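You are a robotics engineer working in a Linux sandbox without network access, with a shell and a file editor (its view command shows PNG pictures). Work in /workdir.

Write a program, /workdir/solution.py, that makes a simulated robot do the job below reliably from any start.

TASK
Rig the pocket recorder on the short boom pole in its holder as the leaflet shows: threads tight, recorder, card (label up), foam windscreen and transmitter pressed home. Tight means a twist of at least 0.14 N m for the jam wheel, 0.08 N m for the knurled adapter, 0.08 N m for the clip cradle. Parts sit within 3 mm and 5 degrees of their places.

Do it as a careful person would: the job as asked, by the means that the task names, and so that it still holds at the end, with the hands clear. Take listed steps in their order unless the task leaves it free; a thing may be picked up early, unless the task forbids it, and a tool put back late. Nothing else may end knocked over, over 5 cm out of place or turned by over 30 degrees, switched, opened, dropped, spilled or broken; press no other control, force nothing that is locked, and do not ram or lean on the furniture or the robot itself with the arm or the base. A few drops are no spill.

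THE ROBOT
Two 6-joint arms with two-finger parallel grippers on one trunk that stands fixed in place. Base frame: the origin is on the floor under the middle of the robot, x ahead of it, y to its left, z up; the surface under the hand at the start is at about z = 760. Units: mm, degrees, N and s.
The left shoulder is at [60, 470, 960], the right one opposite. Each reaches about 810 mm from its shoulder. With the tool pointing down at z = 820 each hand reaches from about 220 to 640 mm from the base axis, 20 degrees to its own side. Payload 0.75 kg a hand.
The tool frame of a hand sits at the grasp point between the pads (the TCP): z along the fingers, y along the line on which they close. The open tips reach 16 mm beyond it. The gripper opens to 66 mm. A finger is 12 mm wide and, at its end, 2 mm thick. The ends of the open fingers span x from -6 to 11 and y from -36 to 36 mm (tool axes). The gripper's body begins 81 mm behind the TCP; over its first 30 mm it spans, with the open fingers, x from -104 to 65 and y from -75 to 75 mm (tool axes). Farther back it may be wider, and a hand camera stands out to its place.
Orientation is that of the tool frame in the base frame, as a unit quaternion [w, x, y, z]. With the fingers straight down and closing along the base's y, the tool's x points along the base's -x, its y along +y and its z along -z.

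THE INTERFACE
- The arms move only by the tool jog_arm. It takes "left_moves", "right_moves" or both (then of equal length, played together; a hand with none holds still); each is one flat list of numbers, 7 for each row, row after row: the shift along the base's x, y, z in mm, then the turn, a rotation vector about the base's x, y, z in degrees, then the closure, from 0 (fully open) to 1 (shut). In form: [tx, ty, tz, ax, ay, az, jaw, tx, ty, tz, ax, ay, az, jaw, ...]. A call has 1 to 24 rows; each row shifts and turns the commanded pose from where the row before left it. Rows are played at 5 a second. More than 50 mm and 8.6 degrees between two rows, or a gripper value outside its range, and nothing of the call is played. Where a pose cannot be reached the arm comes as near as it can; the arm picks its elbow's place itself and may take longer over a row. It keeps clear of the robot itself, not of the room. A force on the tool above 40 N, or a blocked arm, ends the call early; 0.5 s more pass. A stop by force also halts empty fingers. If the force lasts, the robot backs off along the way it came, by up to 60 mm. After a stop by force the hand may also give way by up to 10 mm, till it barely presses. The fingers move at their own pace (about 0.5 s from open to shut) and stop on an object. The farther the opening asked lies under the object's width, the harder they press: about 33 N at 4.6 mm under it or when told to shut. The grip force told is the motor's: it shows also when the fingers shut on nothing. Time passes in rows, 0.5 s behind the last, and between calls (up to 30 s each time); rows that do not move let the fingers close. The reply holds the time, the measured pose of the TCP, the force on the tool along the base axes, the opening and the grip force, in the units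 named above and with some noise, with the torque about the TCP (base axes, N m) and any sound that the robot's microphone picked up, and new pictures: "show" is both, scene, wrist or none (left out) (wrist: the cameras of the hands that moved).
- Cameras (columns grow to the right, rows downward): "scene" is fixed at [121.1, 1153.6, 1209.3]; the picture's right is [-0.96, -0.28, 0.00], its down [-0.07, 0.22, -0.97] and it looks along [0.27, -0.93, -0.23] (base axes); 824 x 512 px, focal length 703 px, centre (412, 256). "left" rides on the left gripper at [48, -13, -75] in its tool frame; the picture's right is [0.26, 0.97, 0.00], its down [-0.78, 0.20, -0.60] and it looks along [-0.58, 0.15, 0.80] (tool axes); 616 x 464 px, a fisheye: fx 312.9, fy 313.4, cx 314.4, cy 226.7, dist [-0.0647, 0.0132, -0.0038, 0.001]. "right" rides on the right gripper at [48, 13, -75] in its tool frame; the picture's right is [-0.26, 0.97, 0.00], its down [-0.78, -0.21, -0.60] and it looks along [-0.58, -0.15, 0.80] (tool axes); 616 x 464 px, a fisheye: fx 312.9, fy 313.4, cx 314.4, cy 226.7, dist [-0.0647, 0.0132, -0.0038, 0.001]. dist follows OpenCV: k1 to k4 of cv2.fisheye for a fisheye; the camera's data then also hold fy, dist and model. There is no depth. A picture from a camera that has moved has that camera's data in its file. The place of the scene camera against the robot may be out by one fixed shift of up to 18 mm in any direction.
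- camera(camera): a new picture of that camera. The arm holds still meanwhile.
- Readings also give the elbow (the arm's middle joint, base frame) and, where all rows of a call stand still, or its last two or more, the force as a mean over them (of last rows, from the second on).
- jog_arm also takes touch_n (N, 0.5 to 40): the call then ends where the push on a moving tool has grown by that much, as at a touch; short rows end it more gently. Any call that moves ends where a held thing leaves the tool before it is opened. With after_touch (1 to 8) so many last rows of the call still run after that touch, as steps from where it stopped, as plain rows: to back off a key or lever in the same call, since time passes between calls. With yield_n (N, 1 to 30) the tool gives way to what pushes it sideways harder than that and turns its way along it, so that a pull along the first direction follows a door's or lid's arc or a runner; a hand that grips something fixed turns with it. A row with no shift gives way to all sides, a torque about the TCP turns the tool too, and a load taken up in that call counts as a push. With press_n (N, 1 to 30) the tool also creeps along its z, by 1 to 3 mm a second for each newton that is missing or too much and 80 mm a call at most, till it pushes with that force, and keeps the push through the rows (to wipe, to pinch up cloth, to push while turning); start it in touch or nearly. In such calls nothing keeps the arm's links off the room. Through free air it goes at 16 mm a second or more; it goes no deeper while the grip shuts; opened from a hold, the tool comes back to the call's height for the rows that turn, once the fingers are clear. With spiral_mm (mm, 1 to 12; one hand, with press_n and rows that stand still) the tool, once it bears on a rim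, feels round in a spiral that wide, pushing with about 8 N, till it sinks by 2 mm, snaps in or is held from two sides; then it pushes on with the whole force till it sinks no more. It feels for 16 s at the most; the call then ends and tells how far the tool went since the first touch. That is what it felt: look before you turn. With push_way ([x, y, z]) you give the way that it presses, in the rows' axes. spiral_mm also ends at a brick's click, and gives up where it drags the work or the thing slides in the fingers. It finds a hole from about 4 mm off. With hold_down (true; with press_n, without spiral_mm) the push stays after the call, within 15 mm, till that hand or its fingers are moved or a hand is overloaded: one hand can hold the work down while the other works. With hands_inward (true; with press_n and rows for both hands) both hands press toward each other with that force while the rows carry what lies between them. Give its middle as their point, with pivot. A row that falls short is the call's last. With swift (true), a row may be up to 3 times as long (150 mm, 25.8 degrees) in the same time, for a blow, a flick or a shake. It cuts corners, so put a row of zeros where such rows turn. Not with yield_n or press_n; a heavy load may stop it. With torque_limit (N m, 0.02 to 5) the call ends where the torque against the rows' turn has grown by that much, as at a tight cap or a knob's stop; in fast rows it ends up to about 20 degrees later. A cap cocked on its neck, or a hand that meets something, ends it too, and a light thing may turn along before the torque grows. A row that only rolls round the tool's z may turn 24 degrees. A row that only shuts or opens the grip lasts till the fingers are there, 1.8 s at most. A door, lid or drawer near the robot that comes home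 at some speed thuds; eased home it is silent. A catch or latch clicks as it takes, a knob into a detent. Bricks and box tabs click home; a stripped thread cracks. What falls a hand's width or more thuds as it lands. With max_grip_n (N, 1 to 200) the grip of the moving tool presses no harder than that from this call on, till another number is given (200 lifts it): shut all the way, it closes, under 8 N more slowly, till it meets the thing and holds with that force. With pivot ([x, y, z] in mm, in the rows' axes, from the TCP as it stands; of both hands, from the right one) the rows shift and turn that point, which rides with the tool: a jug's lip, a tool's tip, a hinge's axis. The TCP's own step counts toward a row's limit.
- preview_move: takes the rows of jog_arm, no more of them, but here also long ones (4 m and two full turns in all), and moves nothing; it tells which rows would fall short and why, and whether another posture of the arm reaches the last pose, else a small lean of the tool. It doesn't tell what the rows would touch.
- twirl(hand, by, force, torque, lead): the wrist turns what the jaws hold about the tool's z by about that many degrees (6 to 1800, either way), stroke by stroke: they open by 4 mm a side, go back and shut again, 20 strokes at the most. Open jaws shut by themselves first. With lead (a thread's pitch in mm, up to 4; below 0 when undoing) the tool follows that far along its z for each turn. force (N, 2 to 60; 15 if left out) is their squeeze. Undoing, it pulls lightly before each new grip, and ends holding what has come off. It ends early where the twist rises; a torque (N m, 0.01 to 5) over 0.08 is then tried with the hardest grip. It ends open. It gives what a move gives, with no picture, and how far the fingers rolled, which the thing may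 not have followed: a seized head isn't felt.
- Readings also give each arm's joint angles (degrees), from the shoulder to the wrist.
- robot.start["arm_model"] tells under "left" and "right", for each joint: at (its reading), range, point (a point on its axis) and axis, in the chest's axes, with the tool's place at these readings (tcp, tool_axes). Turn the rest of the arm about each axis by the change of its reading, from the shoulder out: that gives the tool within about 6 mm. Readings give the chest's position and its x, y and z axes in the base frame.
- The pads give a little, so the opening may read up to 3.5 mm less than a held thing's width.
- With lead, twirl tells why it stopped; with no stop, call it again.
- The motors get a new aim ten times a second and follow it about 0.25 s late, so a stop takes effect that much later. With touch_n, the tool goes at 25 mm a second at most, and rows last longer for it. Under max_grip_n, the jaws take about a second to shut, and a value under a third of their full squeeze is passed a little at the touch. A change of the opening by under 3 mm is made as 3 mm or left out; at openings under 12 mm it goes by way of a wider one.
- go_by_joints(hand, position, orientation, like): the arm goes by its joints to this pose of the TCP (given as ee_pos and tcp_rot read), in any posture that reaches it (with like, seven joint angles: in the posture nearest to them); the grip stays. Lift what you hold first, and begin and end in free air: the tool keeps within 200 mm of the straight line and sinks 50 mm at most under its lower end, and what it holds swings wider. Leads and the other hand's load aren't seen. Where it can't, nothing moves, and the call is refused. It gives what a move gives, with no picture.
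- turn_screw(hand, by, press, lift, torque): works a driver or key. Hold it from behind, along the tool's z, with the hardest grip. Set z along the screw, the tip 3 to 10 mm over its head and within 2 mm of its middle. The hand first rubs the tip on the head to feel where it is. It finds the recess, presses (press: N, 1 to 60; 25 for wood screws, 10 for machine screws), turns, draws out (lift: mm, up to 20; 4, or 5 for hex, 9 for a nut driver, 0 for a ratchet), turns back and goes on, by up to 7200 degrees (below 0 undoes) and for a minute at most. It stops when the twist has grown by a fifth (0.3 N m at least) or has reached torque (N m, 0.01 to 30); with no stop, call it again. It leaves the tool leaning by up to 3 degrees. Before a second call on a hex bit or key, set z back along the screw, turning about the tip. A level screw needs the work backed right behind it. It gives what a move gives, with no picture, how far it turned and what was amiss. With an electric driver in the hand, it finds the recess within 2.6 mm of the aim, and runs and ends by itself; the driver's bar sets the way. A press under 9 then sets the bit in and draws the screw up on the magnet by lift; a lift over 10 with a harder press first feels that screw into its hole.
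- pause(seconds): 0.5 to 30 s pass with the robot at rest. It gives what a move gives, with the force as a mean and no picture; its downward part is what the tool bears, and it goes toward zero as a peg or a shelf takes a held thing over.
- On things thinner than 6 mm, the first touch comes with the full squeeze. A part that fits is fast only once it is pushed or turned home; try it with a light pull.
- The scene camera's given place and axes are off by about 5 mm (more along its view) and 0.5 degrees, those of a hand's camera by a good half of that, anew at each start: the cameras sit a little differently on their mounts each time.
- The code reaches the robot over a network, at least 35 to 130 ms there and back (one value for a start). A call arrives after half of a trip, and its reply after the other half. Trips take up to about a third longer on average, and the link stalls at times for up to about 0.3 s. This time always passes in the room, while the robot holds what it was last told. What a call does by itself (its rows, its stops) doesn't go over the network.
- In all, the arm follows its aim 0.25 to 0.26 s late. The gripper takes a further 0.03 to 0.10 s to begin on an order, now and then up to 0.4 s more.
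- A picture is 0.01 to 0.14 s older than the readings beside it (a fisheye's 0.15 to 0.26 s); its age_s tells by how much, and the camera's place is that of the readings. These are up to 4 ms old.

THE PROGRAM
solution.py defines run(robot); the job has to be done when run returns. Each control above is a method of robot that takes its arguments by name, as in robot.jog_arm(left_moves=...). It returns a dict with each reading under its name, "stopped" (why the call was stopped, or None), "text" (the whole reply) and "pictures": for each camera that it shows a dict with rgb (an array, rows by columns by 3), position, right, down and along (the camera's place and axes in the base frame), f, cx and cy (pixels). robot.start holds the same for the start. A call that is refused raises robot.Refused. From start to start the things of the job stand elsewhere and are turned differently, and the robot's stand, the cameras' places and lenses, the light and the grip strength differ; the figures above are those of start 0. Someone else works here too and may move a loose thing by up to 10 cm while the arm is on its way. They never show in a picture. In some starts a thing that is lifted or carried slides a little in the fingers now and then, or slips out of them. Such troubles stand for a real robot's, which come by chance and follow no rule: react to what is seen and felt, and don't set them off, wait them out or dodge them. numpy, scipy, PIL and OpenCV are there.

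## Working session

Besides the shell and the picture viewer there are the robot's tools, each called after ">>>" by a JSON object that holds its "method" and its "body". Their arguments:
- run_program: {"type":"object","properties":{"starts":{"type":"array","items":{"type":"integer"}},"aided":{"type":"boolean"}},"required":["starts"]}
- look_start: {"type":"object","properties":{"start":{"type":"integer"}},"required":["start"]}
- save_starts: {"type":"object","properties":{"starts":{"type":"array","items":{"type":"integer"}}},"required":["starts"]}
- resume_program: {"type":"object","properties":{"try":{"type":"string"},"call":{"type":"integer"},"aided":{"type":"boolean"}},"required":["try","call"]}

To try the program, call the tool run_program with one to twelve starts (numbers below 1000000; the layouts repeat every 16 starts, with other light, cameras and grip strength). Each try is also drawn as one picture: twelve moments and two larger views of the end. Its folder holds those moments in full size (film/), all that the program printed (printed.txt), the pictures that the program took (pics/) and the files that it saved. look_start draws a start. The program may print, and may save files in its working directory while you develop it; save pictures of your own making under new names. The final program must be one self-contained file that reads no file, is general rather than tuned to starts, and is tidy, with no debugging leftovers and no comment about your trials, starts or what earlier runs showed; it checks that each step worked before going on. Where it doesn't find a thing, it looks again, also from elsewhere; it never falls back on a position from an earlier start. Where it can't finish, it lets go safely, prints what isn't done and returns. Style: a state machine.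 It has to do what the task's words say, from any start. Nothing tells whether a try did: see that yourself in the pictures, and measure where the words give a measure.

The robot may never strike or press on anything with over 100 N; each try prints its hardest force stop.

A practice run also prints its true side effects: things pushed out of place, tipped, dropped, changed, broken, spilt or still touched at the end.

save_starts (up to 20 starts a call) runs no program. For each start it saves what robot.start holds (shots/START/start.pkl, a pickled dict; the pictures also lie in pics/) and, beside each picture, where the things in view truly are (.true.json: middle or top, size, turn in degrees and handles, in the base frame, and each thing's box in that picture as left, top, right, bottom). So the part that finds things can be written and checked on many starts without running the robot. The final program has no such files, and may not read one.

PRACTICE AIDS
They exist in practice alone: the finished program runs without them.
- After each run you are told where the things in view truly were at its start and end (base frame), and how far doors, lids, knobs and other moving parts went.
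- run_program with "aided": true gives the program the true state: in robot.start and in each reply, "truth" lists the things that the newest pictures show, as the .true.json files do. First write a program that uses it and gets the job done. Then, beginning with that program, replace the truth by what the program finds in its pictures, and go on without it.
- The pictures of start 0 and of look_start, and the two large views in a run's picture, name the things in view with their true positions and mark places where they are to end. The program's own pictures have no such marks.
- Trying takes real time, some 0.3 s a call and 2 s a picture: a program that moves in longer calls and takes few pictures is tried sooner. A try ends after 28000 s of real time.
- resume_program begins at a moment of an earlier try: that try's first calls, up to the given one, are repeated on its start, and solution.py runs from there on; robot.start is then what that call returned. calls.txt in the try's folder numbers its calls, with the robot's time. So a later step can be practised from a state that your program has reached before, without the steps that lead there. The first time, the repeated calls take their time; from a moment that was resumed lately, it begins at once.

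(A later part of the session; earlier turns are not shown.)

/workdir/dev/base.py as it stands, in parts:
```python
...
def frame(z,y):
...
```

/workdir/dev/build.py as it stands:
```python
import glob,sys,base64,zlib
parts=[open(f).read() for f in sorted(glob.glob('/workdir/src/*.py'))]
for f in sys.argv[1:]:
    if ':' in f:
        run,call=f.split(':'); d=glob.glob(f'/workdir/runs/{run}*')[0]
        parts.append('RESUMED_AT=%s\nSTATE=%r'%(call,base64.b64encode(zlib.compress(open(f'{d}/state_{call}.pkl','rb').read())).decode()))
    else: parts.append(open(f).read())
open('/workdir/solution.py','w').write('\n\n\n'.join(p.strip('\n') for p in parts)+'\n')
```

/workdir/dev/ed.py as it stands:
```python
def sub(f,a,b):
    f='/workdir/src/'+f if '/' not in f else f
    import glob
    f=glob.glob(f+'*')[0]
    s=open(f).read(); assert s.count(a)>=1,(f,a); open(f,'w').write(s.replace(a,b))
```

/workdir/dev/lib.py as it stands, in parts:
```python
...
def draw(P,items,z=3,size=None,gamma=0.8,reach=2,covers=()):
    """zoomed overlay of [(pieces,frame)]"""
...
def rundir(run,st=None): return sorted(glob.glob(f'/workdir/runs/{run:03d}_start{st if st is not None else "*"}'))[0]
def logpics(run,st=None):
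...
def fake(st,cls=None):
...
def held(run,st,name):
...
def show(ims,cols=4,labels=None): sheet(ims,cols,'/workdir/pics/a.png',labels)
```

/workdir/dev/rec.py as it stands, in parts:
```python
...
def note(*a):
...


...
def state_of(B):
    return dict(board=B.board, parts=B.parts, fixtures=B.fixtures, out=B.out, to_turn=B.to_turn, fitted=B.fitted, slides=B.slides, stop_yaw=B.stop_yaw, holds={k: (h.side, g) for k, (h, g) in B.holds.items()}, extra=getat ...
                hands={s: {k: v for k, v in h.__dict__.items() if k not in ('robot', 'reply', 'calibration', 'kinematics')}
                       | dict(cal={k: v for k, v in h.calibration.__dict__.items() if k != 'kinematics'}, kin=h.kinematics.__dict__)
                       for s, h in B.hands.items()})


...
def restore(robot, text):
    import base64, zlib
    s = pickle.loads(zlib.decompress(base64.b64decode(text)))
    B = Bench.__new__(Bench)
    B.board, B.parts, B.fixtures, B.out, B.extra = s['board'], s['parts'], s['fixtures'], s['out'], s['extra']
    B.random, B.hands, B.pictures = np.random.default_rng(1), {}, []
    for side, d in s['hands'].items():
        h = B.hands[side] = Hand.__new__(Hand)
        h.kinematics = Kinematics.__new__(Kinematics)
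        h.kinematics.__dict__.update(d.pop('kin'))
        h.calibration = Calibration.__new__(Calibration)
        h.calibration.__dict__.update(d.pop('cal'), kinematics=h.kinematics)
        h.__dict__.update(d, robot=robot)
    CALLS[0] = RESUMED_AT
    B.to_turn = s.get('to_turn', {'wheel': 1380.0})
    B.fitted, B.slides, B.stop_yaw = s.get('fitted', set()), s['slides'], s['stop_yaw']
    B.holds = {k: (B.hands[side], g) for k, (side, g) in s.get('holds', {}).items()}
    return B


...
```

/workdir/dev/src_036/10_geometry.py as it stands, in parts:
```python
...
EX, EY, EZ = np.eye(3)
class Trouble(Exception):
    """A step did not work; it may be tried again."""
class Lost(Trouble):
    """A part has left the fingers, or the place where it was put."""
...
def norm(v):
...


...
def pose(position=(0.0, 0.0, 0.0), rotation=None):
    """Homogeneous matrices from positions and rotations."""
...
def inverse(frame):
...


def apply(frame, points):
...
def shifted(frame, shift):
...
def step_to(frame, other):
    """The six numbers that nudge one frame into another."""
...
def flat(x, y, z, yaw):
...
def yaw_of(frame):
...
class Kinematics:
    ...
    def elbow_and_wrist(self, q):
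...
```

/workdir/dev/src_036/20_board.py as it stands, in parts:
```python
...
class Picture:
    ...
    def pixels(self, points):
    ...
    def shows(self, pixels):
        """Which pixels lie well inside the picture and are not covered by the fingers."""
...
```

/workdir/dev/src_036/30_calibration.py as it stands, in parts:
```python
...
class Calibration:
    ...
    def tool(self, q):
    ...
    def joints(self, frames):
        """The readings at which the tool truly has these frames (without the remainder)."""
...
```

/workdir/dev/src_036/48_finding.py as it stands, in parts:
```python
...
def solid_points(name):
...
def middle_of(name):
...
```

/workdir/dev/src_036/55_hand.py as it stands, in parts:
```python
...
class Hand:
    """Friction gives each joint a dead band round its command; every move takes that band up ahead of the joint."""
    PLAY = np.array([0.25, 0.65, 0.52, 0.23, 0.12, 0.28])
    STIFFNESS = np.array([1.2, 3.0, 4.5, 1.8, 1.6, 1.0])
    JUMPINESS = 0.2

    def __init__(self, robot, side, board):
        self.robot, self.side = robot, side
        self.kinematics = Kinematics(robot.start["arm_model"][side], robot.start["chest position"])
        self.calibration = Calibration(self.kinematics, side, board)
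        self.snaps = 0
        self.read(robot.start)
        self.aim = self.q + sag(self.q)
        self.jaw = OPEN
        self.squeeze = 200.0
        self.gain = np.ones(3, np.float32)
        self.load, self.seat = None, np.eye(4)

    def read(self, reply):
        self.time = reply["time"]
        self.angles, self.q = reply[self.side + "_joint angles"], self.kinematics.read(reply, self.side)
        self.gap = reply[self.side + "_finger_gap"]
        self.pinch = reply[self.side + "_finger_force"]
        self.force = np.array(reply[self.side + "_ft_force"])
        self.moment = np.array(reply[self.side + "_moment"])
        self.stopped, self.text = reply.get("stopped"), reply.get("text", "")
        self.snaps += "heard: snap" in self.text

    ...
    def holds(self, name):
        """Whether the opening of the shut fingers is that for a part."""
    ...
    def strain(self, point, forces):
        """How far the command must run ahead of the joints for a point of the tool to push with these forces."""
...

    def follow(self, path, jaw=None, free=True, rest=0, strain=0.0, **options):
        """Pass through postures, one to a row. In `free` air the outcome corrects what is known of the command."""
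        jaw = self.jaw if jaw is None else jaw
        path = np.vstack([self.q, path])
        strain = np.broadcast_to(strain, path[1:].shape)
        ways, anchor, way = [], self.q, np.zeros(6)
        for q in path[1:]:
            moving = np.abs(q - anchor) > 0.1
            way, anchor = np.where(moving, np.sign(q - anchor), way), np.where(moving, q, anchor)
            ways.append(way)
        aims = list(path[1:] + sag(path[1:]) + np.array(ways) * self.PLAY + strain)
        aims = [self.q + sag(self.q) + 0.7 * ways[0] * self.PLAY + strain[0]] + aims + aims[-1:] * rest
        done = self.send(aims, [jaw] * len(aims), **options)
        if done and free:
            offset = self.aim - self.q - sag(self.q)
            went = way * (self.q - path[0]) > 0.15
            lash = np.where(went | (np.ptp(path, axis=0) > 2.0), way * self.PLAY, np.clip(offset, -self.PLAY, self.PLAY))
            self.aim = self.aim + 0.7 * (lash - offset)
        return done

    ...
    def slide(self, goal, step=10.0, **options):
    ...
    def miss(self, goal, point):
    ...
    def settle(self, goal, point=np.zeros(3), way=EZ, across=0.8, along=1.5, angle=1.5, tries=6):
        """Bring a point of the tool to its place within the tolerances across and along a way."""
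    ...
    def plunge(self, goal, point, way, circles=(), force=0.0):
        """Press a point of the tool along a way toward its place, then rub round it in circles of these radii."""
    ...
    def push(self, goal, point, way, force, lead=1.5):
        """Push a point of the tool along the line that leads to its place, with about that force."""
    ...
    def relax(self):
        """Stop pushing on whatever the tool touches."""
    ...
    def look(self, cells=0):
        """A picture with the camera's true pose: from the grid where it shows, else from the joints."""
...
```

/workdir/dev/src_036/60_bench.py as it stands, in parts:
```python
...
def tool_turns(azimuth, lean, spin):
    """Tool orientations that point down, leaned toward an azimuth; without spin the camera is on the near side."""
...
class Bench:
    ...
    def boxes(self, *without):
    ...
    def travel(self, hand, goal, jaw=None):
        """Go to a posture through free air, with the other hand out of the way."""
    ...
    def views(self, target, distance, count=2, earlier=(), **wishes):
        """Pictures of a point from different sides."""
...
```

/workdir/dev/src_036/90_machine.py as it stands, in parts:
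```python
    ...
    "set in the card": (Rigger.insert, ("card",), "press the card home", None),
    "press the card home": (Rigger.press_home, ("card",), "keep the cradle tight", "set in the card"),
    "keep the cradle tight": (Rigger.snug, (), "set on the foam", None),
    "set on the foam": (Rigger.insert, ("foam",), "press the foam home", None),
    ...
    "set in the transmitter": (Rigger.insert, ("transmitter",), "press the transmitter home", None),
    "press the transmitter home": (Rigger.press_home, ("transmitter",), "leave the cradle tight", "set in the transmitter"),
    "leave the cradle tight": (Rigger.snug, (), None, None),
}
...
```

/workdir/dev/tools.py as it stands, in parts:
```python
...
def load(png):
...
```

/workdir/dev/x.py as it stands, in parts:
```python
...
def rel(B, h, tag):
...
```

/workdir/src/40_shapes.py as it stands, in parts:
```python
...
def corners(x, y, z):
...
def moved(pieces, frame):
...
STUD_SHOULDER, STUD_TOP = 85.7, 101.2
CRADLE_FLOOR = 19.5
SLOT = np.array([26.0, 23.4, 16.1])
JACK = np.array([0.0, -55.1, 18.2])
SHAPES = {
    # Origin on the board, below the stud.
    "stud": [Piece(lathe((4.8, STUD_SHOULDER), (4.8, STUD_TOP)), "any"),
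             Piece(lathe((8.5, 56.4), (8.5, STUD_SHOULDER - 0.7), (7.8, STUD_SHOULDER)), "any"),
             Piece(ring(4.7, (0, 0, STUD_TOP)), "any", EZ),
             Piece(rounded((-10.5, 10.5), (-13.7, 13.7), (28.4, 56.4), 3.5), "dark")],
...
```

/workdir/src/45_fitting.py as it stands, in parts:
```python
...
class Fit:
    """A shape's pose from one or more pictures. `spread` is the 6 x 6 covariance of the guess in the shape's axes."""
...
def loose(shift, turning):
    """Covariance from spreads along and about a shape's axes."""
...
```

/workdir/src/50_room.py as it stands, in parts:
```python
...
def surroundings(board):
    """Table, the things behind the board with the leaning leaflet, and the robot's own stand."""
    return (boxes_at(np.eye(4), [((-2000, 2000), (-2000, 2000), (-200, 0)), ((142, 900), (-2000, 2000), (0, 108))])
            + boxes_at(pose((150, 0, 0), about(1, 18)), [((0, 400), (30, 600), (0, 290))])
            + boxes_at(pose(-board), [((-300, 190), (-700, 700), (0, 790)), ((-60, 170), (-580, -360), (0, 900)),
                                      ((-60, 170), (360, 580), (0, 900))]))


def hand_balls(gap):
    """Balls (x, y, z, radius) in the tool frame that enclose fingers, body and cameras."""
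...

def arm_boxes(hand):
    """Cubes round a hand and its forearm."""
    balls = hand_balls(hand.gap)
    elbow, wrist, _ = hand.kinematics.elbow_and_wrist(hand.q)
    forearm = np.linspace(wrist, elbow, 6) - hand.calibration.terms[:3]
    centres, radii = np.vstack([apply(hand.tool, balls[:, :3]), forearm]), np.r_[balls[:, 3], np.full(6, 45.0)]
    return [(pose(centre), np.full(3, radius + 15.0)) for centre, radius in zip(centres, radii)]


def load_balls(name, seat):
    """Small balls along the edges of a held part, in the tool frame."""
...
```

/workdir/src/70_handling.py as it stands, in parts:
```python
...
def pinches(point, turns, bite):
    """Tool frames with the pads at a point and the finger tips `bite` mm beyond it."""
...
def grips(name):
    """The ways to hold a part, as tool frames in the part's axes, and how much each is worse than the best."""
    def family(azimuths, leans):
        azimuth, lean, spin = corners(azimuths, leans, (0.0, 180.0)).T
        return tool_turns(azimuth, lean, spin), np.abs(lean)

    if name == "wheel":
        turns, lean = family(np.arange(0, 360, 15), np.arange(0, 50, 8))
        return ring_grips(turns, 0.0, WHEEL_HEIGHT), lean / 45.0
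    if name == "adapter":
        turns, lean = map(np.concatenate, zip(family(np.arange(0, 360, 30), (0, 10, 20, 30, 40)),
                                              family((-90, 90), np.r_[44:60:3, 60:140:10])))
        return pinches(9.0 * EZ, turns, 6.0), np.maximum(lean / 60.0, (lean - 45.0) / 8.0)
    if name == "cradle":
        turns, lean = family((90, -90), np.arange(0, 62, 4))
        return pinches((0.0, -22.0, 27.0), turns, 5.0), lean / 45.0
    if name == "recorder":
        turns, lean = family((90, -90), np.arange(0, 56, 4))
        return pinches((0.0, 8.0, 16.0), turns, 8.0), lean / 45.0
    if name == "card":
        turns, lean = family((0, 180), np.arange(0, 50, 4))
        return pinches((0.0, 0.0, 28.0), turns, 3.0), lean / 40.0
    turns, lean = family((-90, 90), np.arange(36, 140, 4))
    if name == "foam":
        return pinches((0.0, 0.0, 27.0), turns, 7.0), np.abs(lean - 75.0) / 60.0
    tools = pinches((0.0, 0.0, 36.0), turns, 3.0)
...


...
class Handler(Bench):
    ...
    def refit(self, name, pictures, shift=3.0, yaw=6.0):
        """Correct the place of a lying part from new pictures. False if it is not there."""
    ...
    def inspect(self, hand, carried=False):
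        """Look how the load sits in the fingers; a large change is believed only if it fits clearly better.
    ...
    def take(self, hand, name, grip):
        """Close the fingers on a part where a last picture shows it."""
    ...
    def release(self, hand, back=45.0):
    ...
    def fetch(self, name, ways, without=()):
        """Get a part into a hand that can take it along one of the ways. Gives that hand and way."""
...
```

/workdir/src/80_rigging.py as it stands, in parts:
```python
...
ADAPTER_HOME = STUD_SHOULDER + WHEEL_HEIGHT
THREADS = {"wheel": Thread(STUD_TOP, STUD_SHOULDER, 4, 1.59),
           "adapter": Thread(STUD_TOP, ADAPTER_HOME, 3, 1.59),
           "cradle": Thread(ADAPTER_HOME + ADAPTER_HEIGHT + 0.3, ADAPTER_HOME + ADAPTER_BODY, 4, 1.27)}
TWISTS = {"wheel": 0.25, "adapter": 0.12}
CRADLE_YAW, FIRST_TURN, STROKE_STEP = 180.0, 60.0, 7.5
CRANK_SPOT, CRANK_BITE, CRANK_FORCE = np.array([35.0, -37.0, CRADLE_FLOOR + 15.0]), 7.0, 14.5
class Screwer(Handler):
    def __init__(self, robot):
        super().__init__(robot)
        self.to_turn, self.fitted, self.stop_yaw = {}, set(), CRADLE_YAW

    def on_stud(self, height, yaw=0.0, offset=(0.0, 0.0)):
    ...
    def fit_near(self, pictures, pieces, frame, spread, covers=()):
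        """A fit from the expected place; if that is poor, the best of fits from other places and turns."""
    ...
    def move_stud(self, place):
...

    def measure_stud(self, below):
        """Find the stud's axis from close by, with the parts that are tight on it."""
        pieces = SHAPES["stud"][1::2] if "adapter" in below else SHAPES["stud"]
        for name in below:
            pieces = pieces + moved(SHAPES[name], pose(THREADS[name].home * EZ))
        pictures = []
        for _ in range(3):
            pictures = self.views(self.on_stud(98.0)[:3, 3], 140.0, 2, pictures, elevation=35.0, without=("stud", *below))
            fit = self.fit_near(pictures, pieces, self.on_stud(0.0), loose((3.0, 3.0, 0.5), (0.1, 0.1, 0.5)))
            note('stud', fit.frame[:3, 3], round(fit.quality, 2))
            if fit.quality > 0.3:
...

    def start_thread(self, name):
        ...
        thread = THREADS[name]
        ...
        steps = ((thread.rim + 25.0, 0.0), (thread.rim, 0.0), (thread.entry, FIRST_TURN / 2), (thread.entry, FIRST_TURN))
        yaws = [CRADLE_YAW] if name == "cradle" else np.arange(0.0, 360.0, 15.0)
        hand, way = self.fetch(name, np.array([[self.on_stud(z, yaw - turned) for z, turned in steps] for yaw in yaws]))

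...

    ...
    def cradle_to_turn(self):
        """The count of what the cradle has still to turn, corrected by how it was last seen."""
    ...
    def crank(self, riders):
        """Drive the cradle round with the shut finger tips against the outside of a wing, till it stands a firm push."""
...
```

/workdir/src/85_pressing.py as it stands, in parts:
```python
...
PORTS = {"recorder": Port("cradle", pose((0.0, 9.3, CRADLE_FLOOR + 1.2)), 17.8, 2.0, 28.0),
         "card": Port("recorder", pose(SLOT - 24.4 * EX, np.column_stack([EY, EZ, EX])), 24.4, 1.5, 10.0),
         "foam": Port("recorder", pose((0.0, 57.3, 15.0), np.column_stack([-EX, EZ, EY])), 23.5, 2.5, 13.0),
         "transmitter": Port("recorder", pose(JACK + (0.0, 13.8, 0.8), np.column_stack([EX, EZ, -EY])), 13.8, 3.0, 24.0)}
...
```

```bash
cd /workdir/dev; cat > t4.py <<'EOF'
from lib import *
ims=[]
for st in (1,2,4,5):
    d=rundir(37,st); S=sorted((int(f.split('_')[-1][:-4]),f) for f in glob.glob(d+'/state_*.pkl'))
    c,f=[(c,f) for c,f in S if pickle.load(open(f,'rb'))['extra']['state']=='set in the recorder'][0]
    s=pickle.load(open(f,'rb')); rec=s['parts']['recorder']
    best=[]
    for P in logpics(37,st):
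        if P.e['call']>c+60 or P.e['load']: continue
        eye=apply(inverse(rec),P.frame[:3,3])
        if P.shows(P.pixels([rec[:3,3]]))[0]: best.append((eye[0]/norm(eye)+norm(eye)/1000,P))
    P=min(best,key=lambda b:b[0])[1]
    ims.append(draw(P,[(SHAPES['recorder'][3:4],rec),(SHAPES['recorder'][:1],rec)],size=450))
show(ims,4)
EOF
python t4.py
```

```text
(no output)
```

View /workdir/pics/a.png

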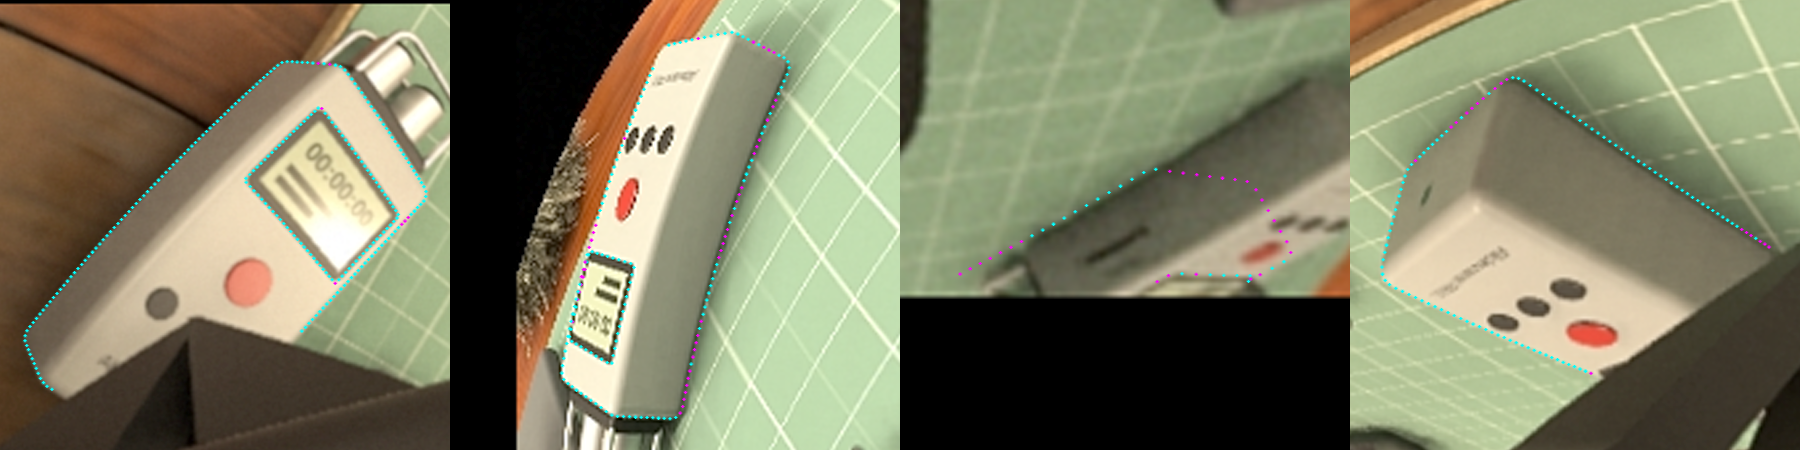

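```bash
cd /workdir/dev; cat > t5.py <<'EOF'
from lib import *
ims=[]
for run,st in ((37,1),(37,2),(37,4),(37,5),(36,0),(36,3),(36,8),(36,13)):
    d=rundir(run,st); S=sorted((int(f.split('_')[-1][:-4]),f) for f in glob.glob(d+'/state_*.pkl'))
    S=[(c,pickle.load(open(f,'rb'))) for c,f in S]
    c0,s0=[x for x in S if x[1]['extra']['state']=='set in the recorder'][0]
    cr=s0['parts']['cradle']; print('start',st, cr[:3,3]); last=None
    for i,P,seat in held(run,st,'recorder'):
        part=P.tool@seat
        rel0=step_to(cr@PORTS['recorder'].home,part)
        if norm(rel0[:3])>45: continue
        f=Fit([P],SHAPES['cradle'],cr,loose(1.2,0.2),(8,6,4,3,2,2),[(SHAPES['recorder'],part)])
        print(i,P.e['call'],P.located,'rel',rel0.round(1),'host',step_to(cr,f.frame)[:3].round(1),round(f.quality,2),round(f.seen,2),np.sqrt(np.diag(f.spread))[:3])
        last=(P,f,part)
    ims.append(draw(last[0],[(SHAPES['cradle'],last[1].frame)],size=400,covers=[(SHAPES['recorder'],last[2])]))
    c1,s1=[x for x in S if x[1]['extra']['state']=='set in the card'][0]
    L=[P for P in logpics(run,st) if P.e['call']<c1][-2:]
    pieces=SHAPES['stud'][1::2]+moved(SHAPES['wheel'],pose(STUD_SHOULDER*EZ))+moved(SHAPES['adapter'][:1],pose(ADAPTER_HOME*EZ))
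    p=s1['parts']; f=Fit(L,pieces,p['stud'],loose((3,3,.5),(.1,.1,.5)),(14,10,7,5,3,2,2),[(SHAPES[n],p[n]) for n in ('recorder','cradle')])
    print('  stack',step_to(p['stud'],f.frame)[:3],round(f.quality,2),round(f.seen,2),np.sqrt(np.diag(f.spread))[:3],'rec',(inverse(flat(*f.frame[:2,3],0,yaw_of(p['recorder'])))@p['recorder'])[:3,3],'old',(inverse(flat(*p['stud'][:2,3],0,yaw_of(p['recorder'])))@p['recorder'])[:3,3])
show(ims,4)
EOF
python t5.py
```

```text
start 1 [ 75.07   0.42 111.7 ]
71 628 True rel [-0.3  3.2 39.1  0.4 -0.3 -0.4] host [0. 0. 0.] 0.0 0.0 [1.2 1.2 1.2]
72 631 True rel [-0.2  0.6 28.6 -0.1 -0.3  0. ] host [0. 0. 0.] 0.0 0.0 [1.2 1.2 1.2]
73 637 True rel [-1.7 -1.7 25.8 -0.6 -0.3 -0. ] host [0. 0. 0.] 0.0 0.0 [1.2 1.2 1.2]
74 648 True rel [ 1.2  2.2  4.8  1.3 -0.5  0.1] host [0. 0. 0.] 0.0 0.0 [1.2 1.2 1.2]
  stack [ 0.04  0.07 -0.01] 0.67 0.38 [0.3  0.27 0.5 ] rec [ -0.03   9.1  132.98] old [ -0.07   9.03 132.98]
start 2 [ 75.55   1.41 111.7 ]
131 965 True rel [ 2.8  1.6 39.2  0.1 -0.3  0.3] host [0. 0. 0.] 0.0 0.0 [1.2 1.2 1.2]
132 968 True rel [ 1.6  1.3 26.2  0.2 -0.2  0.3] host [0. 0. 0.] 0.0 0.0 [1.2 1.2 1.2]
133 974 True rel [-1.3 -0.8 24.6 -0.   0.1 -0.1] host [0. 0. 0.] 0.0 0.0 [1.2 1.2 1.2]
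134 992 True rel [-0.2 -1.1  5.9  0.1 -0.5 -0.1] host [0. 0. 0.] 0.0 0.0 [1.2 1.2 1.2]
  stack [-0.63 -1.09 -0.09] 0.71 0.32 [0.2  0.33 0.39] rec [ -0.39   8.65 132.63] old [ -0.06   9.86 132.63]
start 4 [ 75.03   1.31 111.7 ]
68 644 True rel [ 1.3  0.3 40.   0.3 -0.   0.1] host [0. 0. 0.] 0.0 0.0 [1.2 1.2 1.2]
69 647 True rel [ 1.4 -0.  31.1 -0.  -0.  -0.2] host [0. 0. 0.] 0.0 0.0 [1.2 1.2 1.2]
70 653 True rel [ 1.  -0.2 24.4  0.6 -0.1 -0.1] host [0. 0. 0.] 0.0 0.0 [1.2 1.2 1.2]
71 664 True rel [ 1.3  0.8  7.8  0.4 -0.1 -0.2] host [0. 0. 0.] 0.0 0.0 [1.2 1.2 1.2]
  stack [-0.49 -0.46 -0.27] 0.56 0.47 [0.25 0.24 0.42] rec [ -0.3    8.77 132.52] old [  0.07   9.33 132.52]
start 5 [ 75.56   0.65 111.7 ]
91 822 True rel [-0.1 -0.6 40.   0.  -0.4  0.2] host [0. 0. 0.] 0.0 0.0 [1.2 1.2 1.2]
92 825 True rel [-1.   1.1 28.2  0.4 -0.1  0.1] host [0. 0. 0.] 0.0 0.0 [1.2 1.2 1.2]
93 828 True rel [-0.1  0.1 25.4  0.1 -0.4 -0.1] host [0. 0. 0.] 0.0 0.0 [1.2 1.2 1.2]
94 839 True rel [-0.1  1.6  4.   0.6  0.1  0. ] host [ 0.1  0.1 -0.1] 0.82 0.09 [0.27 1.03 1.17]
  stack [-0.37 -0.15 -0.09] 0.59 0.45 [0.26 0.23 0.44] rec [ -0.88   8.94 132.44] old [ -0.56   9.18 132.44]
start 0 [ 75.54   0.77 111.7 ]
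77 667 True rel [ 1.4 -0.9 41.3  0.4  0.9  0.1] host [0. 0. 0.] 0.0 0.0 [1.2 1.2 1.2]
78 670 True rel [ 1.  -0.3 26.3  0.1 -0.1 -0.1] host [0. 0. 0.] 0.0 0.0 [1.2 1.2 1.2]
79 673 True rel [ 0.2  0.3 26.1  0.3  0.1 -0.1] host [0. 0. 0.] 0.0 0.0 [1.2 1.2 1.2]
80 681 True rel [ 0.5 -0.3 12.9 -0.1  0.1 -0. ] host [-0.2  0.3 -0. ] 0.52 0.12 [0.25 0.79 1.17]
  stack [-1.07 -0.46 -0.04] 0.43 0.46 [0.34 0.32 0.5 ] rec [ -0.98   9.71 133.2 ] old [ -0.05  10.41 133.2 ]
start 3 [ 75.52   1.07 111.7 ]
72 621 True rel [ 0.7  0.4 37.1 -0.1 -0.5 -0. ] host [0. 0. 0.] 0.0 0.0 [1.2 1.2 1.2]
73 624 True rel [-1.3  1.2 31.9  0.1 -0.   0. ] host [0. 0. 0.] 0.0 0.0 [1.2 1.2 1.2]
74 629 True rel [-0.1  0.3 24.3  0.4 -1.1  0.2] host [0. 0. 0.] 0.0 0.0 [1.2 1.2 1.2]
75 636 True rel [ 0.8  0.6 13.1  0.4 -0.6  0.2] host [0. 0. 0.] 0.0 0.0 [1.2 1.2 1.2]
  stack [-0.18 -0.22 -0.01] 0.6 0.4 [0.33 0.27 0.5 ] rec [ -0.12   9.09 133.22] old [  0.06   9.31 133.22]
start 8 [ 79.12  -0.74 111.7 ]
94 746 True rel [-0.5 -1.  40.8  0.1 -1.2  0.4] host [0. 0. 0.] 0.0 0.0 [1.2 1.2 1.2]
95 749 True rel [-2.5 -2.4 26.5 -0.4 -0.2 -0.1] host [0. 0. 0.] 0.0 0.0 [1.2 1.2 1.2]
96 755 True rel [-1.8  1.7 26.3  0.4 -0.5 -0.1] host [0. 0. 0.] 0.0 0.0 [1.2 1.2 1.2]
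97 762 True rel [ 0.8 -1.1 12.3 -0.4 -0.8 -0.3] host [-1.2  0.1  0.1] 0.77 0.11 [0.26 1.05 1.11]
  stack [-0.76 -0.16 -0.03] 0.6 0.49 [0.31 0.27 0.49] rec [ -1.23   8.76 133.08] old [ -0.47   8.92 133.08]
start 13 [ 76.19   1.4  111.7 ]
71 622 True rel [ 1.2  2.6 35.5  1.1 -0.3  0.1] host [0. 0. 0.] 0.0 0.0 [1.2 1.2 1.2]
72 625 True rel [ 0.3 -0.9 28.3 -0.  -0.4  0.2] host [0. 0. 0.] 0.0 0.0 [1.2 1.2 1.2]
73 629 True rel [ 0.1 -0.4 26.3  0.3 -0.4  0. ] host [0. 0. 0.] 0.0 0.0 [1.2 1.2 1.2]
74 642 True rel [ 0.9 -0.2  9.   0.2 -0.4 -0. ] host [0. 0. 0.] 0.0 0.0 [1.2 1.2 1.2]
  stack [-0.22 -0.54 -0.02] 0.57 0.43 [0.32 0.26 0.5 ] rec [ -0.19   9.3  132.84] old [  0.03   9.84 132.84]
```

View /workdir/pics/a.png

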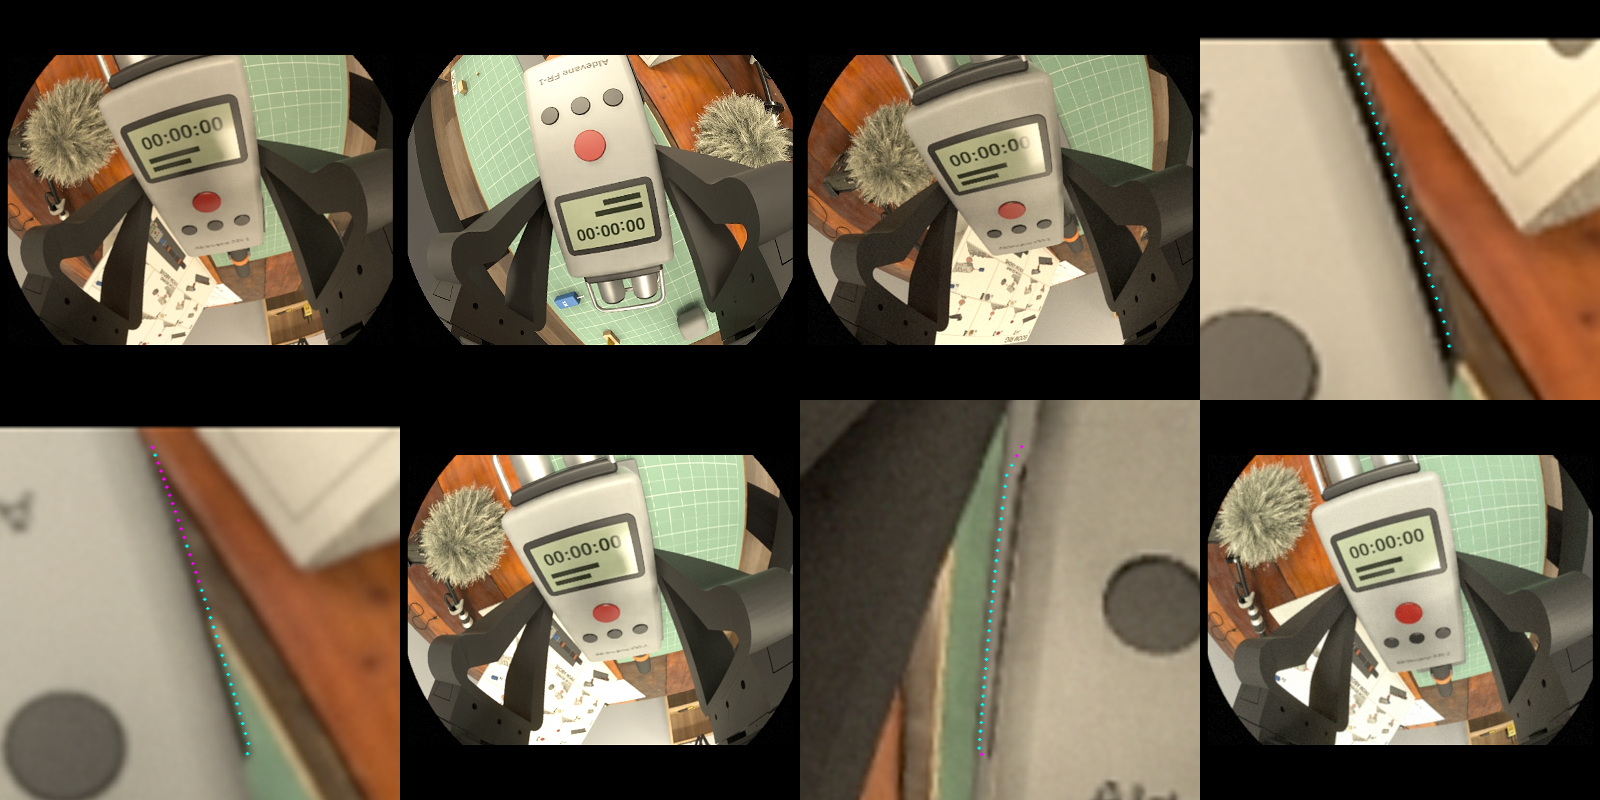

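```bash
cd /workdir/dev; cat > ../src/85_pressing.py <<'EOF'
# ----------------------------------------------------------------------------------------------------------------------
# The push fits
# ----------------------------------------------------------------------------------------------------------------------
class Port:
    """Where a part sits on its host, how far it goes in along its -z, the push that starts it, and the hardest push
    that the host stands without being held."""

    def __init__(self, host, home, depth, touch, force):
        self.host, self.home, self.depth, self.touch, self.force = host, home, depth, touch, force


PORTS = {"recorder": Port("cradle", pose((0.0, 9.8, CRADLE_FLOOR + 1.2)), 17.8, 2.0, 28.0),
         "card": Port("recorder", pose(SLOT - 24.4 * EX, np.column_stack([EY, EZ, EX])), 24.4, 1.5, 10.0),
         "foam": Port("recorder", pose((0.0, 57.3, 15.0), np.column_stack([-EX, EZ, EY])), 23.5, 2.5, 11.0),
         "transmitter": Port("recorder", pose(JACK + (0.0, 13.8, 0.8), np.column_stack([EX, EZ, -EY])), 13.8, 3.0, 5.0)}
# What is tried each time that a part stands at the rim of its port: a share of the starting push, and circles to rub in.
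FEELING = ((0.0, ()), (0.3, ()), (1.0, ()), (1.0, (1.2,)), (1.0, (1.2, 2.4)), (1.4, (1.2,)), (1.4, ()))
FINGER_ENDS = corners((-0.8, 8.8), (-1.8, 1.8), (14.8,))


class Rigger(Screwer):
    def __init__(self, robot):
        super().__init__(robot)
        self.fitted, self.pressed, self.pops = set(), set(), 0

    def heard(self, sound):
        return sum(hand.sounds.count(sound) for hand in self.hands.values())

    def home(self, name):
        return self.parts[PORTS[name].host] @ PORTS[name].home

    def aimed(self, hand, out, offset=(0.0, 0.0)):
        """The tool frame that holds the load so far out of its home."""
        return self.home(hand.load) @ pose((*offset, out)) @ inverse(hand.seat)

    def standing(self, name, frame):
        """How far a part stands out of its home, and how far beside the way there."""
        place = (inverse(self.home(name)) @ frame)[:3, 3]
        return place[2], norm(place[:2])

    def guided(self, hand):
        """A narrow port decides where the load runs; steering against that would only jam it."""
        return (inverse(self.home(hand.load)) @ hand.part)[:2, 3] * (0.7 if hand.load in ("card", "transmitter") else 0.0)

    def sight(self, hand, carried=False):
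        """Look at the load, and in the same picture at the recorder if that is where the load goes."""
        picture, name = self.inspect(hand, carried), hand.load
        if PORTS[name].host == "recorder":
            seen = picture.tool @ inverse(hand.tool)
            covers = self.covers("recorder", "holder", "stud") + [(SHAPES[name], picture.tool @ hand.seat)]
            fit = Fit([picture], SHAPES["recorder"], seen @ self.parts["recorder"], loose(1.2, 0.2), (8, 6, 4, 3, 2, 2),
                      covers)
            note('sight', step_to(seen @ self.parts["recorder"], fit.frame), round(fit.quality, 2), round(fit.seen, 2))
            if fit.quality > 0.4 and fit.seen > 0.08:
                self.parts["recorder"] = inverse(seen) @ fit.frame

    def feel_in(self, hand, offset):
        """Move the load on toward its port, and feel round for the mouth where it meets the rim. True once it is in."""
        name, port, point, way = hand.load, PORTS[hand.load], hand.seat[:3, 3], -self.home(hand.load)[:3, 2]
        stands, out = 0, self.standing(name, hand.part)[0]
        while stands < len(FEELING):
            share, circles = FEELING[stands]
            force = share * port.touch * (out < port.depth + 3.0)
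            if out > port.depth - 2.0:
                hand.plunge(self.aimed(hand, min(out - 1.0, port.depth - 0.5), offset), point, way, circles, force)
            else:
                hand.push(self.aimed(hand, 0.0, self.guided(hand)), point, way, force, min(port.depth - out, 3.5))
            rel(self, hand, 'enter %g %g' % (force, len(circles)))
            before, (out, beside) = out, self.standing(name, hand.part)
            stands += before - out < 0.6
            if out < port.depth - 4.0:
                self.inspect(hand)
                out, beside = self.standing(name, hand.part)
                if out < port.depth - 3.0:
                    return beside < 4.0
                stands += 1
        return False

    def enter(self, hand):
        """Bring the load into the mouth of its port."""
        depth, way = PORTS[hand.load].depth, -self.home(hand.load)[:3, 2]
        self.travel(hand, hand.calibration.joints(self.aimed(hand, depth + 22.0)))
        self.sight(hand, carried=True)
        for attempt in range(4):
            offset = self.random.normal(0.0, 0.4 * attempt, 2)
            hand.slide(self.aimed(hand, depth + 12.0), 4.0)
            self.sight(hand)
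            hand.settle(self.aimed(hand, depth + 7.0), hand.seat[:3, 3], way, across=0.6, tries=4)
            self.sight(hand)
            hand.settle(self.aimed(hand, depth + 3.5, offset), hand.seat[:3, 3], way, across=0.4, tries=4)
            rel(self, hand, 'near')
            if self.feel_in(hand, offset):
                return
            hand.relax()
            hand.slide(shifted(hand.tool, (self.standing(hand.load, hand.part)[0] - depth - 12.0) * way), 4.0, free=False)
        raise Trouble("the %s did not go into its place" % hand.load)

    def insert(self, name):
        """Fetch a part and start it in its port."""
        if name not in self.fitted:
            way = [self.home(name) @ pose(out * EZ) for out in (PORTS[name].depth + 22.0, PORTS[name].depth, 0.0)]
            self.enter(self.fetch(name, np.array([way]), (PORTS[name].host, "cradle"))[0])

    def line_up(self, hand):
        """Lower the recorder to the cradle's floor so that it misses the lip at the tail."""
        for _ in range(4):
            hand.settle(self.aimed(hand, 5.0), hand.seat[:3, 3], across=0.6)
            for _ in range(2):
                hand.plunge(self.aimed(hand, 1.0), hand.seat[:3, 3], -EZ)
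                rel(self, hand, 'lined')
            if abs((inverse(self.home("recorder")) @ hand.part)[1, 3]) < 1.0:
                break

    def press(self, hand):
        """Push the load on, harder where it stands, till it snaps, leaves its way or stands the hardest push."""
        name, port, way = hand.load, PORTS[hand.load], -self.home(hand.load)[:3, 2]
        force, snaps, offset = 0.5 * port.touch, self.heard("snap"), self.guided(hand)
        out, beside = self.standing(name, hand.part)
        while force <= port.force and out > -4.0 and beside < 5.0 and self.heard("snap") == snaps:
            hand.push(self.aimed(hand, 0.0, offset), hand.seat[:3, 3], way, force, np.clip(out, 1.0, 3.0))
            rel(self, hand, 'press %g' % force)
            before, (out, beside) = out, self.standing(name, hand.part)
            force += max(1.0, port.force / 10.0) * (before - out < 0.7)

    def touch(self, hand, name, way):
        """Set the shut finger tips on the outer end of a fitted part. Gives their place and the point that touches."""
        azimuth, lean, spin = corners(np.arange(0, 360, 15), np.arange(30, 91, 10), np.arange(0, 360, 45)).T
        turns = tool_turns(azimuth, lean, spin)
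        turns = turns[turns[:, :, 2] @ way > 0.55]
        leads = np.exp(way @ turns @ FINGER_ENDS.T)
        tips = leads @ FINGER_ENDS / leads.sum(axis=1, keepdims=True)

        def tools():
            end = apply(self.parts[name], solid_points(name)[:, 2].max() * EZ)
            return pose(end - (turns @ tips[..., None])[..., 0], turns)

        steps = np.stack([shifted(tools(), -back * way) for back in (30.0, -5.0)], axis=1)
        ease = self.ease(hand, steps, 0.0, self.boxes(name)) + 1.5 * turns[:, :, 2] @ way
        best = ease.argmax()
        if not np.isfinite(ease[best]):
            raise Trouble("the %s hand does not reach the %s" % (hand.side, name))
        note('touch', hand.side, turns[best][:, 2], turns[best][:, 0], ease[best])
        self.out.add(hand.side)
        self.go(hand, hand.calibration.joints(steps[best, 0]), 0.0)
        self.refit(name, [hand.look()], 1.5, 2.0)
        goal, tip = tools()[best], tips[best]
        hand.slide(shifted(goal, -8.0 * way), 5.0)
        hand.settle(shifted(goal, -4.0 * way), tip, way, across=1.0, angle=3.0)
        for _ in range(2):
            hand.plunge(goal, tip, way, force=1.0)
            note('touched', hand.miss(goal, tip), hand.force)
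        return goal, tip

    def press_between(self):
        """Push the transmitter with the left finger tips while the right ones hold the rig against that at its nose."""
        left, right, way = self.hands["left"], self.hands["right"], -self.home("transmitter")[:3, 2]
        snaps = self.heard("snap")
        nose, tail = self.touch(right, "foam", -way), self.touch(left, "transmitter", way)
        hardest, force = min(24.0, left.strongest(tail[1], way), right.strongest(nose[1], way) + 4.0), 2.0
        while force < hardest and self.heard("snap") == snaps and not (left.stopped or right.stopped):
            force = min(force + 2.5, hardest)
            right.push(*nose, -way, force - 4.0, 1.0)
            left.push(*tail, way, force, 1.0)
            note('between', CALLS[0], round(force, 1), right.miss(*nose)[:3], right.force, left.miss(*tail)[:3], left.force)
            if max(norm(right.miss(*nose)[:3]), norm(left.miss(*tail)[:3])) > 14.0:
                break
        for force in np.arange(force - 7.0, 0.0, -5.0):
            for hand, contact, sense in ((left, tail, 1.0), (right, nose, -1.0)):
                hand.push(*contact, sense * way, force, 0.0)
        left.relax()
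        right.relax()
        left.slide(shifted(left.tool, -30.0 * way))
        right.slide(shifted(right.tool, 30.0 * way))

    def measure_recorder(self):
        """Look at the recorder in its cradle and at the stud below it, and take the cradle's turn from it."""
        frame, pictures = self.parts["recorder"], []
        for _ in range(2):
            pictures = self.views(apply(frame, middle_of("recorder")), 160.0, 2, pictures, elevation=50.0,
                                  without=("cradle", *PORTS))
            covers = [(SHAPES[name], frame @ PORTS[name].home) for name in self.fitted - {"recorder"}]
            fit = self.fit_near(pictures, SHAPES["recorder"], frame, loose((2.0, 2.0, 3.0), (1.5, 1.5, 4.0)), covers)
            if fit.quality > 0.25:
                for name in self.fitted - {"recorder"}:
                    self.parts[name] = fit.frame @ inverse(frame) @ self.parts[name]
                self.parts["recorder"] = fit.frame
                self.parts["cradle"] = self.on_stud(THREADS["cradle"].home, yaw_of(fit.frame))
                stack = self.fit_stack(pictures, ("wheel", "adapter"), self.covers("holder", "stud", "wheel", "adapter"))
                if stack.quality > 0.3:
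                    self.move_stud(stack.frame[:3, 3])
                note('recorder', step_to(self.home("recorder"), fit.frame), round(yaw_of(fit.frame), 1), round(fit.quality, 2), 'stack', stack.frame[:2, 3], round(stack.quality, 2))
                return
        self.fitted.discard("recorder")
        raise Lost("the recorder was not seen in the cradle")

    def measure_fit(self, name):
        """Look at a part in its port, and tell how far it is from its home."""
        self.measure_recorder()
        if name == "recorder":
            out, beside = self.standing(name, self.parts[name])
            return max(out, 0.4 * beside)
        frame, pictures = self.home(name) @ pose(max(0.0, self.standing(name, self.parts[name])[0]) * EZ), []
        for _ in range(2):
            pictures = self.views(apply(frame, 28.0 * EZ if name == "card" else middle_of(name)), 150.0, 2, pictures,
                                  elevation=50.0, without=("cradle", "recorder", name))
            fit = max((Fit(pictures, SHAPES[name], frame @ pose(out * EZ), loose((1.5, 1.5, 3.0), 1.5),
                           (14, 10, 7, 5, 3, 2, 2), [(SHAPES["recorder"], self.parts["recorder"])])
                       for out in (0.0, -5.0, 5.0, 10.0)), key=lambda fit: fit.quality)
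            note('fit', name, step_to(self.home(name), fit.frame), round(fit.quality, 2))
            if fit.quality > 0.25:
                self.parts[name] = fit.frame
                return self.standing(name, fit.frame)[0]
        self.fitted.discard(name)
        raise Lost("the %s was not seen in its place" % name)

    def press_home(self, name):
        """Press a started part home, taking hold of it anew if need be, and see that it is there."""
        if name in self.pressed:
            return
        (hand, grip), snaps, again = self.holds[name], self.heard("snap"), name in self.fitted
        if not hand.load:
            self.measure_fit(name)
            if name != "transmitter":
                self.fitted.discard(name)
                self.take(hand, name, grip)
        if hand.load:
            if name == "recorder":
                self.line_up(hand)
            self.press(hand)
            self.release(hand)
        self.fitted.add(name)
        if name == "transmitter" and self.heard("snap") == snaps:
            self.press_between()
        if self.measure_fit(name) > (2.5 if self.heard("snap") > snaps else 1.0 if again else -np.inf):
            raise Trouble("the %s is not home" % name)
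        self.pressed.add(name)
        if name == "recorder":
            self.pops = self.heard("pop")

    def keep_tight(self, always):
        """A push on one part may have undone the recorder's clip or the cradle's thread: see to that."""
        out, beside = self.standing("recorder", self.parts["recorder"])
        if self.heard("pop") > self.pops or out > 2.5 or beside > 5.0:
            self.pressed.discard("recorder")
            raise Lost("the recorder has come loose")
        if always or self.cradle_to_turn() > 2.0:
            self.crank(("cradle", *self.fitted))
            self.measure_recorder()
            if self.cradle_to_turn() > 4.0:
                raise Trouble("the cradle is not at its stop")
EOF
cat > e.py <<'EOF'
from ed import sub
sub('50','''def arm_boxes(hand):
    """Cubes round a hand and its forearm."""
    balls = hand_balls(hand.gap)
    elbow, wrist, _ = hand.kinematics.elbow_and_wrist(hand.q)
    forearm = np.linspace(wrist, elbow, 6) - hand.calibration.terms[:3]
    centres, radii = np.vstack([apply(hand.tool, balls[:, :3]), forearm]), np.r_[balls[:, 3], np.full(6, 45.0)]
    return [(pose(centre), np.full(3, radius + 15.0)) for centre, radius in zip(centres, radii)]


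''','')
sub('50','(-700, 700), (0, 790))','(-700, 700), (0, 850))')
sub('55','self.snaps = 0','self.sounds = ""')
sub('55','''self.snaps += "heard: snap" in self.text''','''self.sounds += self.text.partition("heard:")[2].partition("\\n")[0]''')
sub('55','''    JUMPINESS = 0.2
''','''    JUMPINESS, MOST_STRAIN = 0.2, 6.6
''')
sub('55','''    def follow(self''','''    def strongest(self, point, way):
        """The hardest push along a way at which the arm does not yet count as blocked."""
        return self.MOST_STRAIN / np.abs(self.strain(point, way)).max()

    def follow(self''')
sub('70','''np.arange(0, 56, 4))
        return pinches((0.0, 8.0, 16.0), turns, 8.0)''','''np.arange(0, 50, 4))
        return pinches((0.0, -3.0, 18.0), turns, 8.0)''')
sub('80','''self.to_turn, self.fitted, self.stop_yaw = {}, set(), CRADLE_YAW''','''self.to_turn, self.stop_yaw = {}, CRADLE_YAW''')
sub('80','''    def measure_stud(self, below):
        """Find the stud's axis from close by, with the parts that are tight on it."""
        pieces = SHAPES["stud"][1::2] if "adapter" in below else SHAPES["stud"]
        for name in below:
            pieces = pieces + moved(SHAPES[name], pose(THREADS[name].home * EZ))
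        pictures = []
''','''    def fit_stack(self, pictures, below, covers=()):
        """A fit of the stud with the parts that are tight on it."""
        pieces = SHAPES["stud"][1::2] if "adapter" in below else SHAPES["stud"]
        for name in below:
            pieces = pieces + moved(SHAPES[name], pose(THREADS[name].home * EZ))
        return self.fit_near(pictures, pieces, self.on_stud(0.0), loose((3.0, 3.0, 0.5), (0.1, 0.1, 0.5)), covers)

    def measure_stud(self, below):
        """Find the stud's axis from close by."""
        pictures = []
''')
sub('80','''            fit = self.fit_near(pictures, pieces, self.on_stud(0.0), loose((3.0, 3.0, 0.5), (0.1, 0.1, 0.5)))
            note''','''            fit = self.fit_stack(pictures, below)
            note''')
sub('80','''yaws = [CRADLE_YAW] if''','''yaws = [CRADLE_YAW + LEAD_IN] if''')
sub('80','''CRADLE_YAW, FIRST_TURN, STROKE_STEP = 180.0, 60.0, 7.5''','''CRADLE_YAW, LEAD_IN, FIRST_TURN, STROKE_STEP = 180.0, 7.0, 60.0, 7.5''')
sub('90','''"keep the cradle tight", "set in the card"),
    "keep the cradle tight": (Rigger.snug, (), "set on the foam", None),''','''"keep the rig tight", "set in the card"),
    "keep the rig tight": (Rigger.keep_tight, (False,), "set on the foam", "set in the recorder"),''')
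sub('90','''"leave the cradle tight", "set in the transmitter"),
    "leave the cradle tight": (Rigger.snug, (), None, None),''','''"leave the rig tight", "set in the transmitter"),
    "leave the rig tight": (Rigger.keep_tight, (True,), None, "set in the recorder"),''')
sub('/workdir/dev/rec.py',"fitted=B.fitted,","fitted=B.fitted, pressed=B.pressed, pops=B.pops,")
sub('/workdir/dev/rec.py',"    B.holds = {k:","    B.pressed, B.pops = s['pressed'], s['pops']\n    B.holds = {k:")
EOF
python e.py; python build.py rec.py x.py; cat > t6.py <<'EOF'
from lib import *
CALLS=[0]
class Stop(Exception): pass
for st in (0,1,2,3,4,7,8,9,10,12):
    B=fake(st,Rigger); B.parts={k:B.parts[k] for k in ('holder','stud')}
    for n in THREADS: B.parts[n]=B.on_stud(THREADS[n].home,180)
    for n in PORTS: B.parts[n]=B.home(n)
    def go(hand,q,jaw): 
        hand.q=q; print('   ',q.round(),hand.strongest(np.array([4,0,15.]),EY).round(1)); raise Stop
    B.go=go; way=-B.home('transmitter')[:3,2]; print(st)
    for side,n,w in (('right','foam',-way),('left','transmitter',way)):
        try: B.touch(B.hands[side],n,w)
        except Stop: pass
        except Trouble as t: print(t)
EOF
python t6.py
```

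```text
0
touch right [0. 1. 0.] [ 0.  0. -1.] 4.7
    [   1.   46.   86.   91.   89. -133.] 16.6
touch left [ 0.26 -0.97  0.  ] [ 0. -0. -1.] 4.648888739433603
    [ -30.   47.   83. -123.   57.  140.] 16.5
1
touch right [0. 1. 0.] [ 0.  0. -1.] 4.7
    [   2.   40.  101.   91.   89. -140.] 18.5
touch left [-0. -1.  0.] [-0. -0. -1.] 4.7
    [ -29.   47.   83. -110.   68.  134.] 18.5
2
touch right [0. 1. 0.] [ 0.  0. -1.] 4.7
    [  15.   41.   97.  101.   80. -139.] 18.5
touch left [-0. -1.  0.] [-0. -0. -1.] 4.7
    [ -18.   42.   95. -103.   78.  138.] 18.5
3
touch right [0. 1. 0.] [ 0.  0. -1.] 4.7
    [  -5.   40.  100.   86.   93. -140.] 18.5
touch left [-0.   -0.98 -0.17] [ 0.    0.17 -0.98] 4.677211629518312
    [ -34.   48.   73. -100.   56.  121.] 18.5
4
touch right [0. 1. 0.] [ 0.  0. -1.] 4.7
    [   9.   35.  112.   98.   85. -147.] 21.0
touch left [-0. -1.  0.] [-0. -0. -1.] 4.7
    [ -27.   38.  102. -111.   73.  144.] 21.0
7
touch right [0. 1. 0.] [ 0.  0. -1.] 4.7
    [   8.   40.  100.   96.   85. -140.] 18.5
touch left [-0. -1.  0.] [-0. -0. -1.] 4.7
    [ -24.   44.   90. -107.   73.  136.] 18.5
8
touch right [0. 1. 0.] [ 0.  0. -1.] 4.7
    [  26.   46.   87.  109.   71. -136.] 18.5
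touch left [-0. -1.  0.] [-0. -0. -1.] 4.7
    [ -5.  39. 100. -94.  87. 140.] 18.5
9
touch right [0. 1. 0.] [ 0.  0. -1.] 4.7
    [ -13.   35.  111.   79.   97. -147.] 20.9
touch left [-0.   -0.98 -0.17] [ 0.    0.17 -0.98] 4.677211629518312
    [ -42.   47.   76. -106.   49.  125.] 20.9
10
touch right [0. 1. 0.] [ 0.  0. -1.] 4.7
    [  -6.   34.  113.   85.   93. -147.] 20.9
touch left [-0. -1.  0.] [-0. -0. -1.] 4.7
    [ -37.   45.   87. -117.   63.  139.] 20.9
12
touch right [0. 1. 0.] [ 0.  0. -1.] 4.7
    [ -12.   41.   98.   81.   98. -140.] 18.5
touch left [ 0.25 -0.95 -0.17] [-0.04  0.17 -0.98] 4.626876863846297
    [ -43.   47.   76. -120.   37.  132.] 18.5
```

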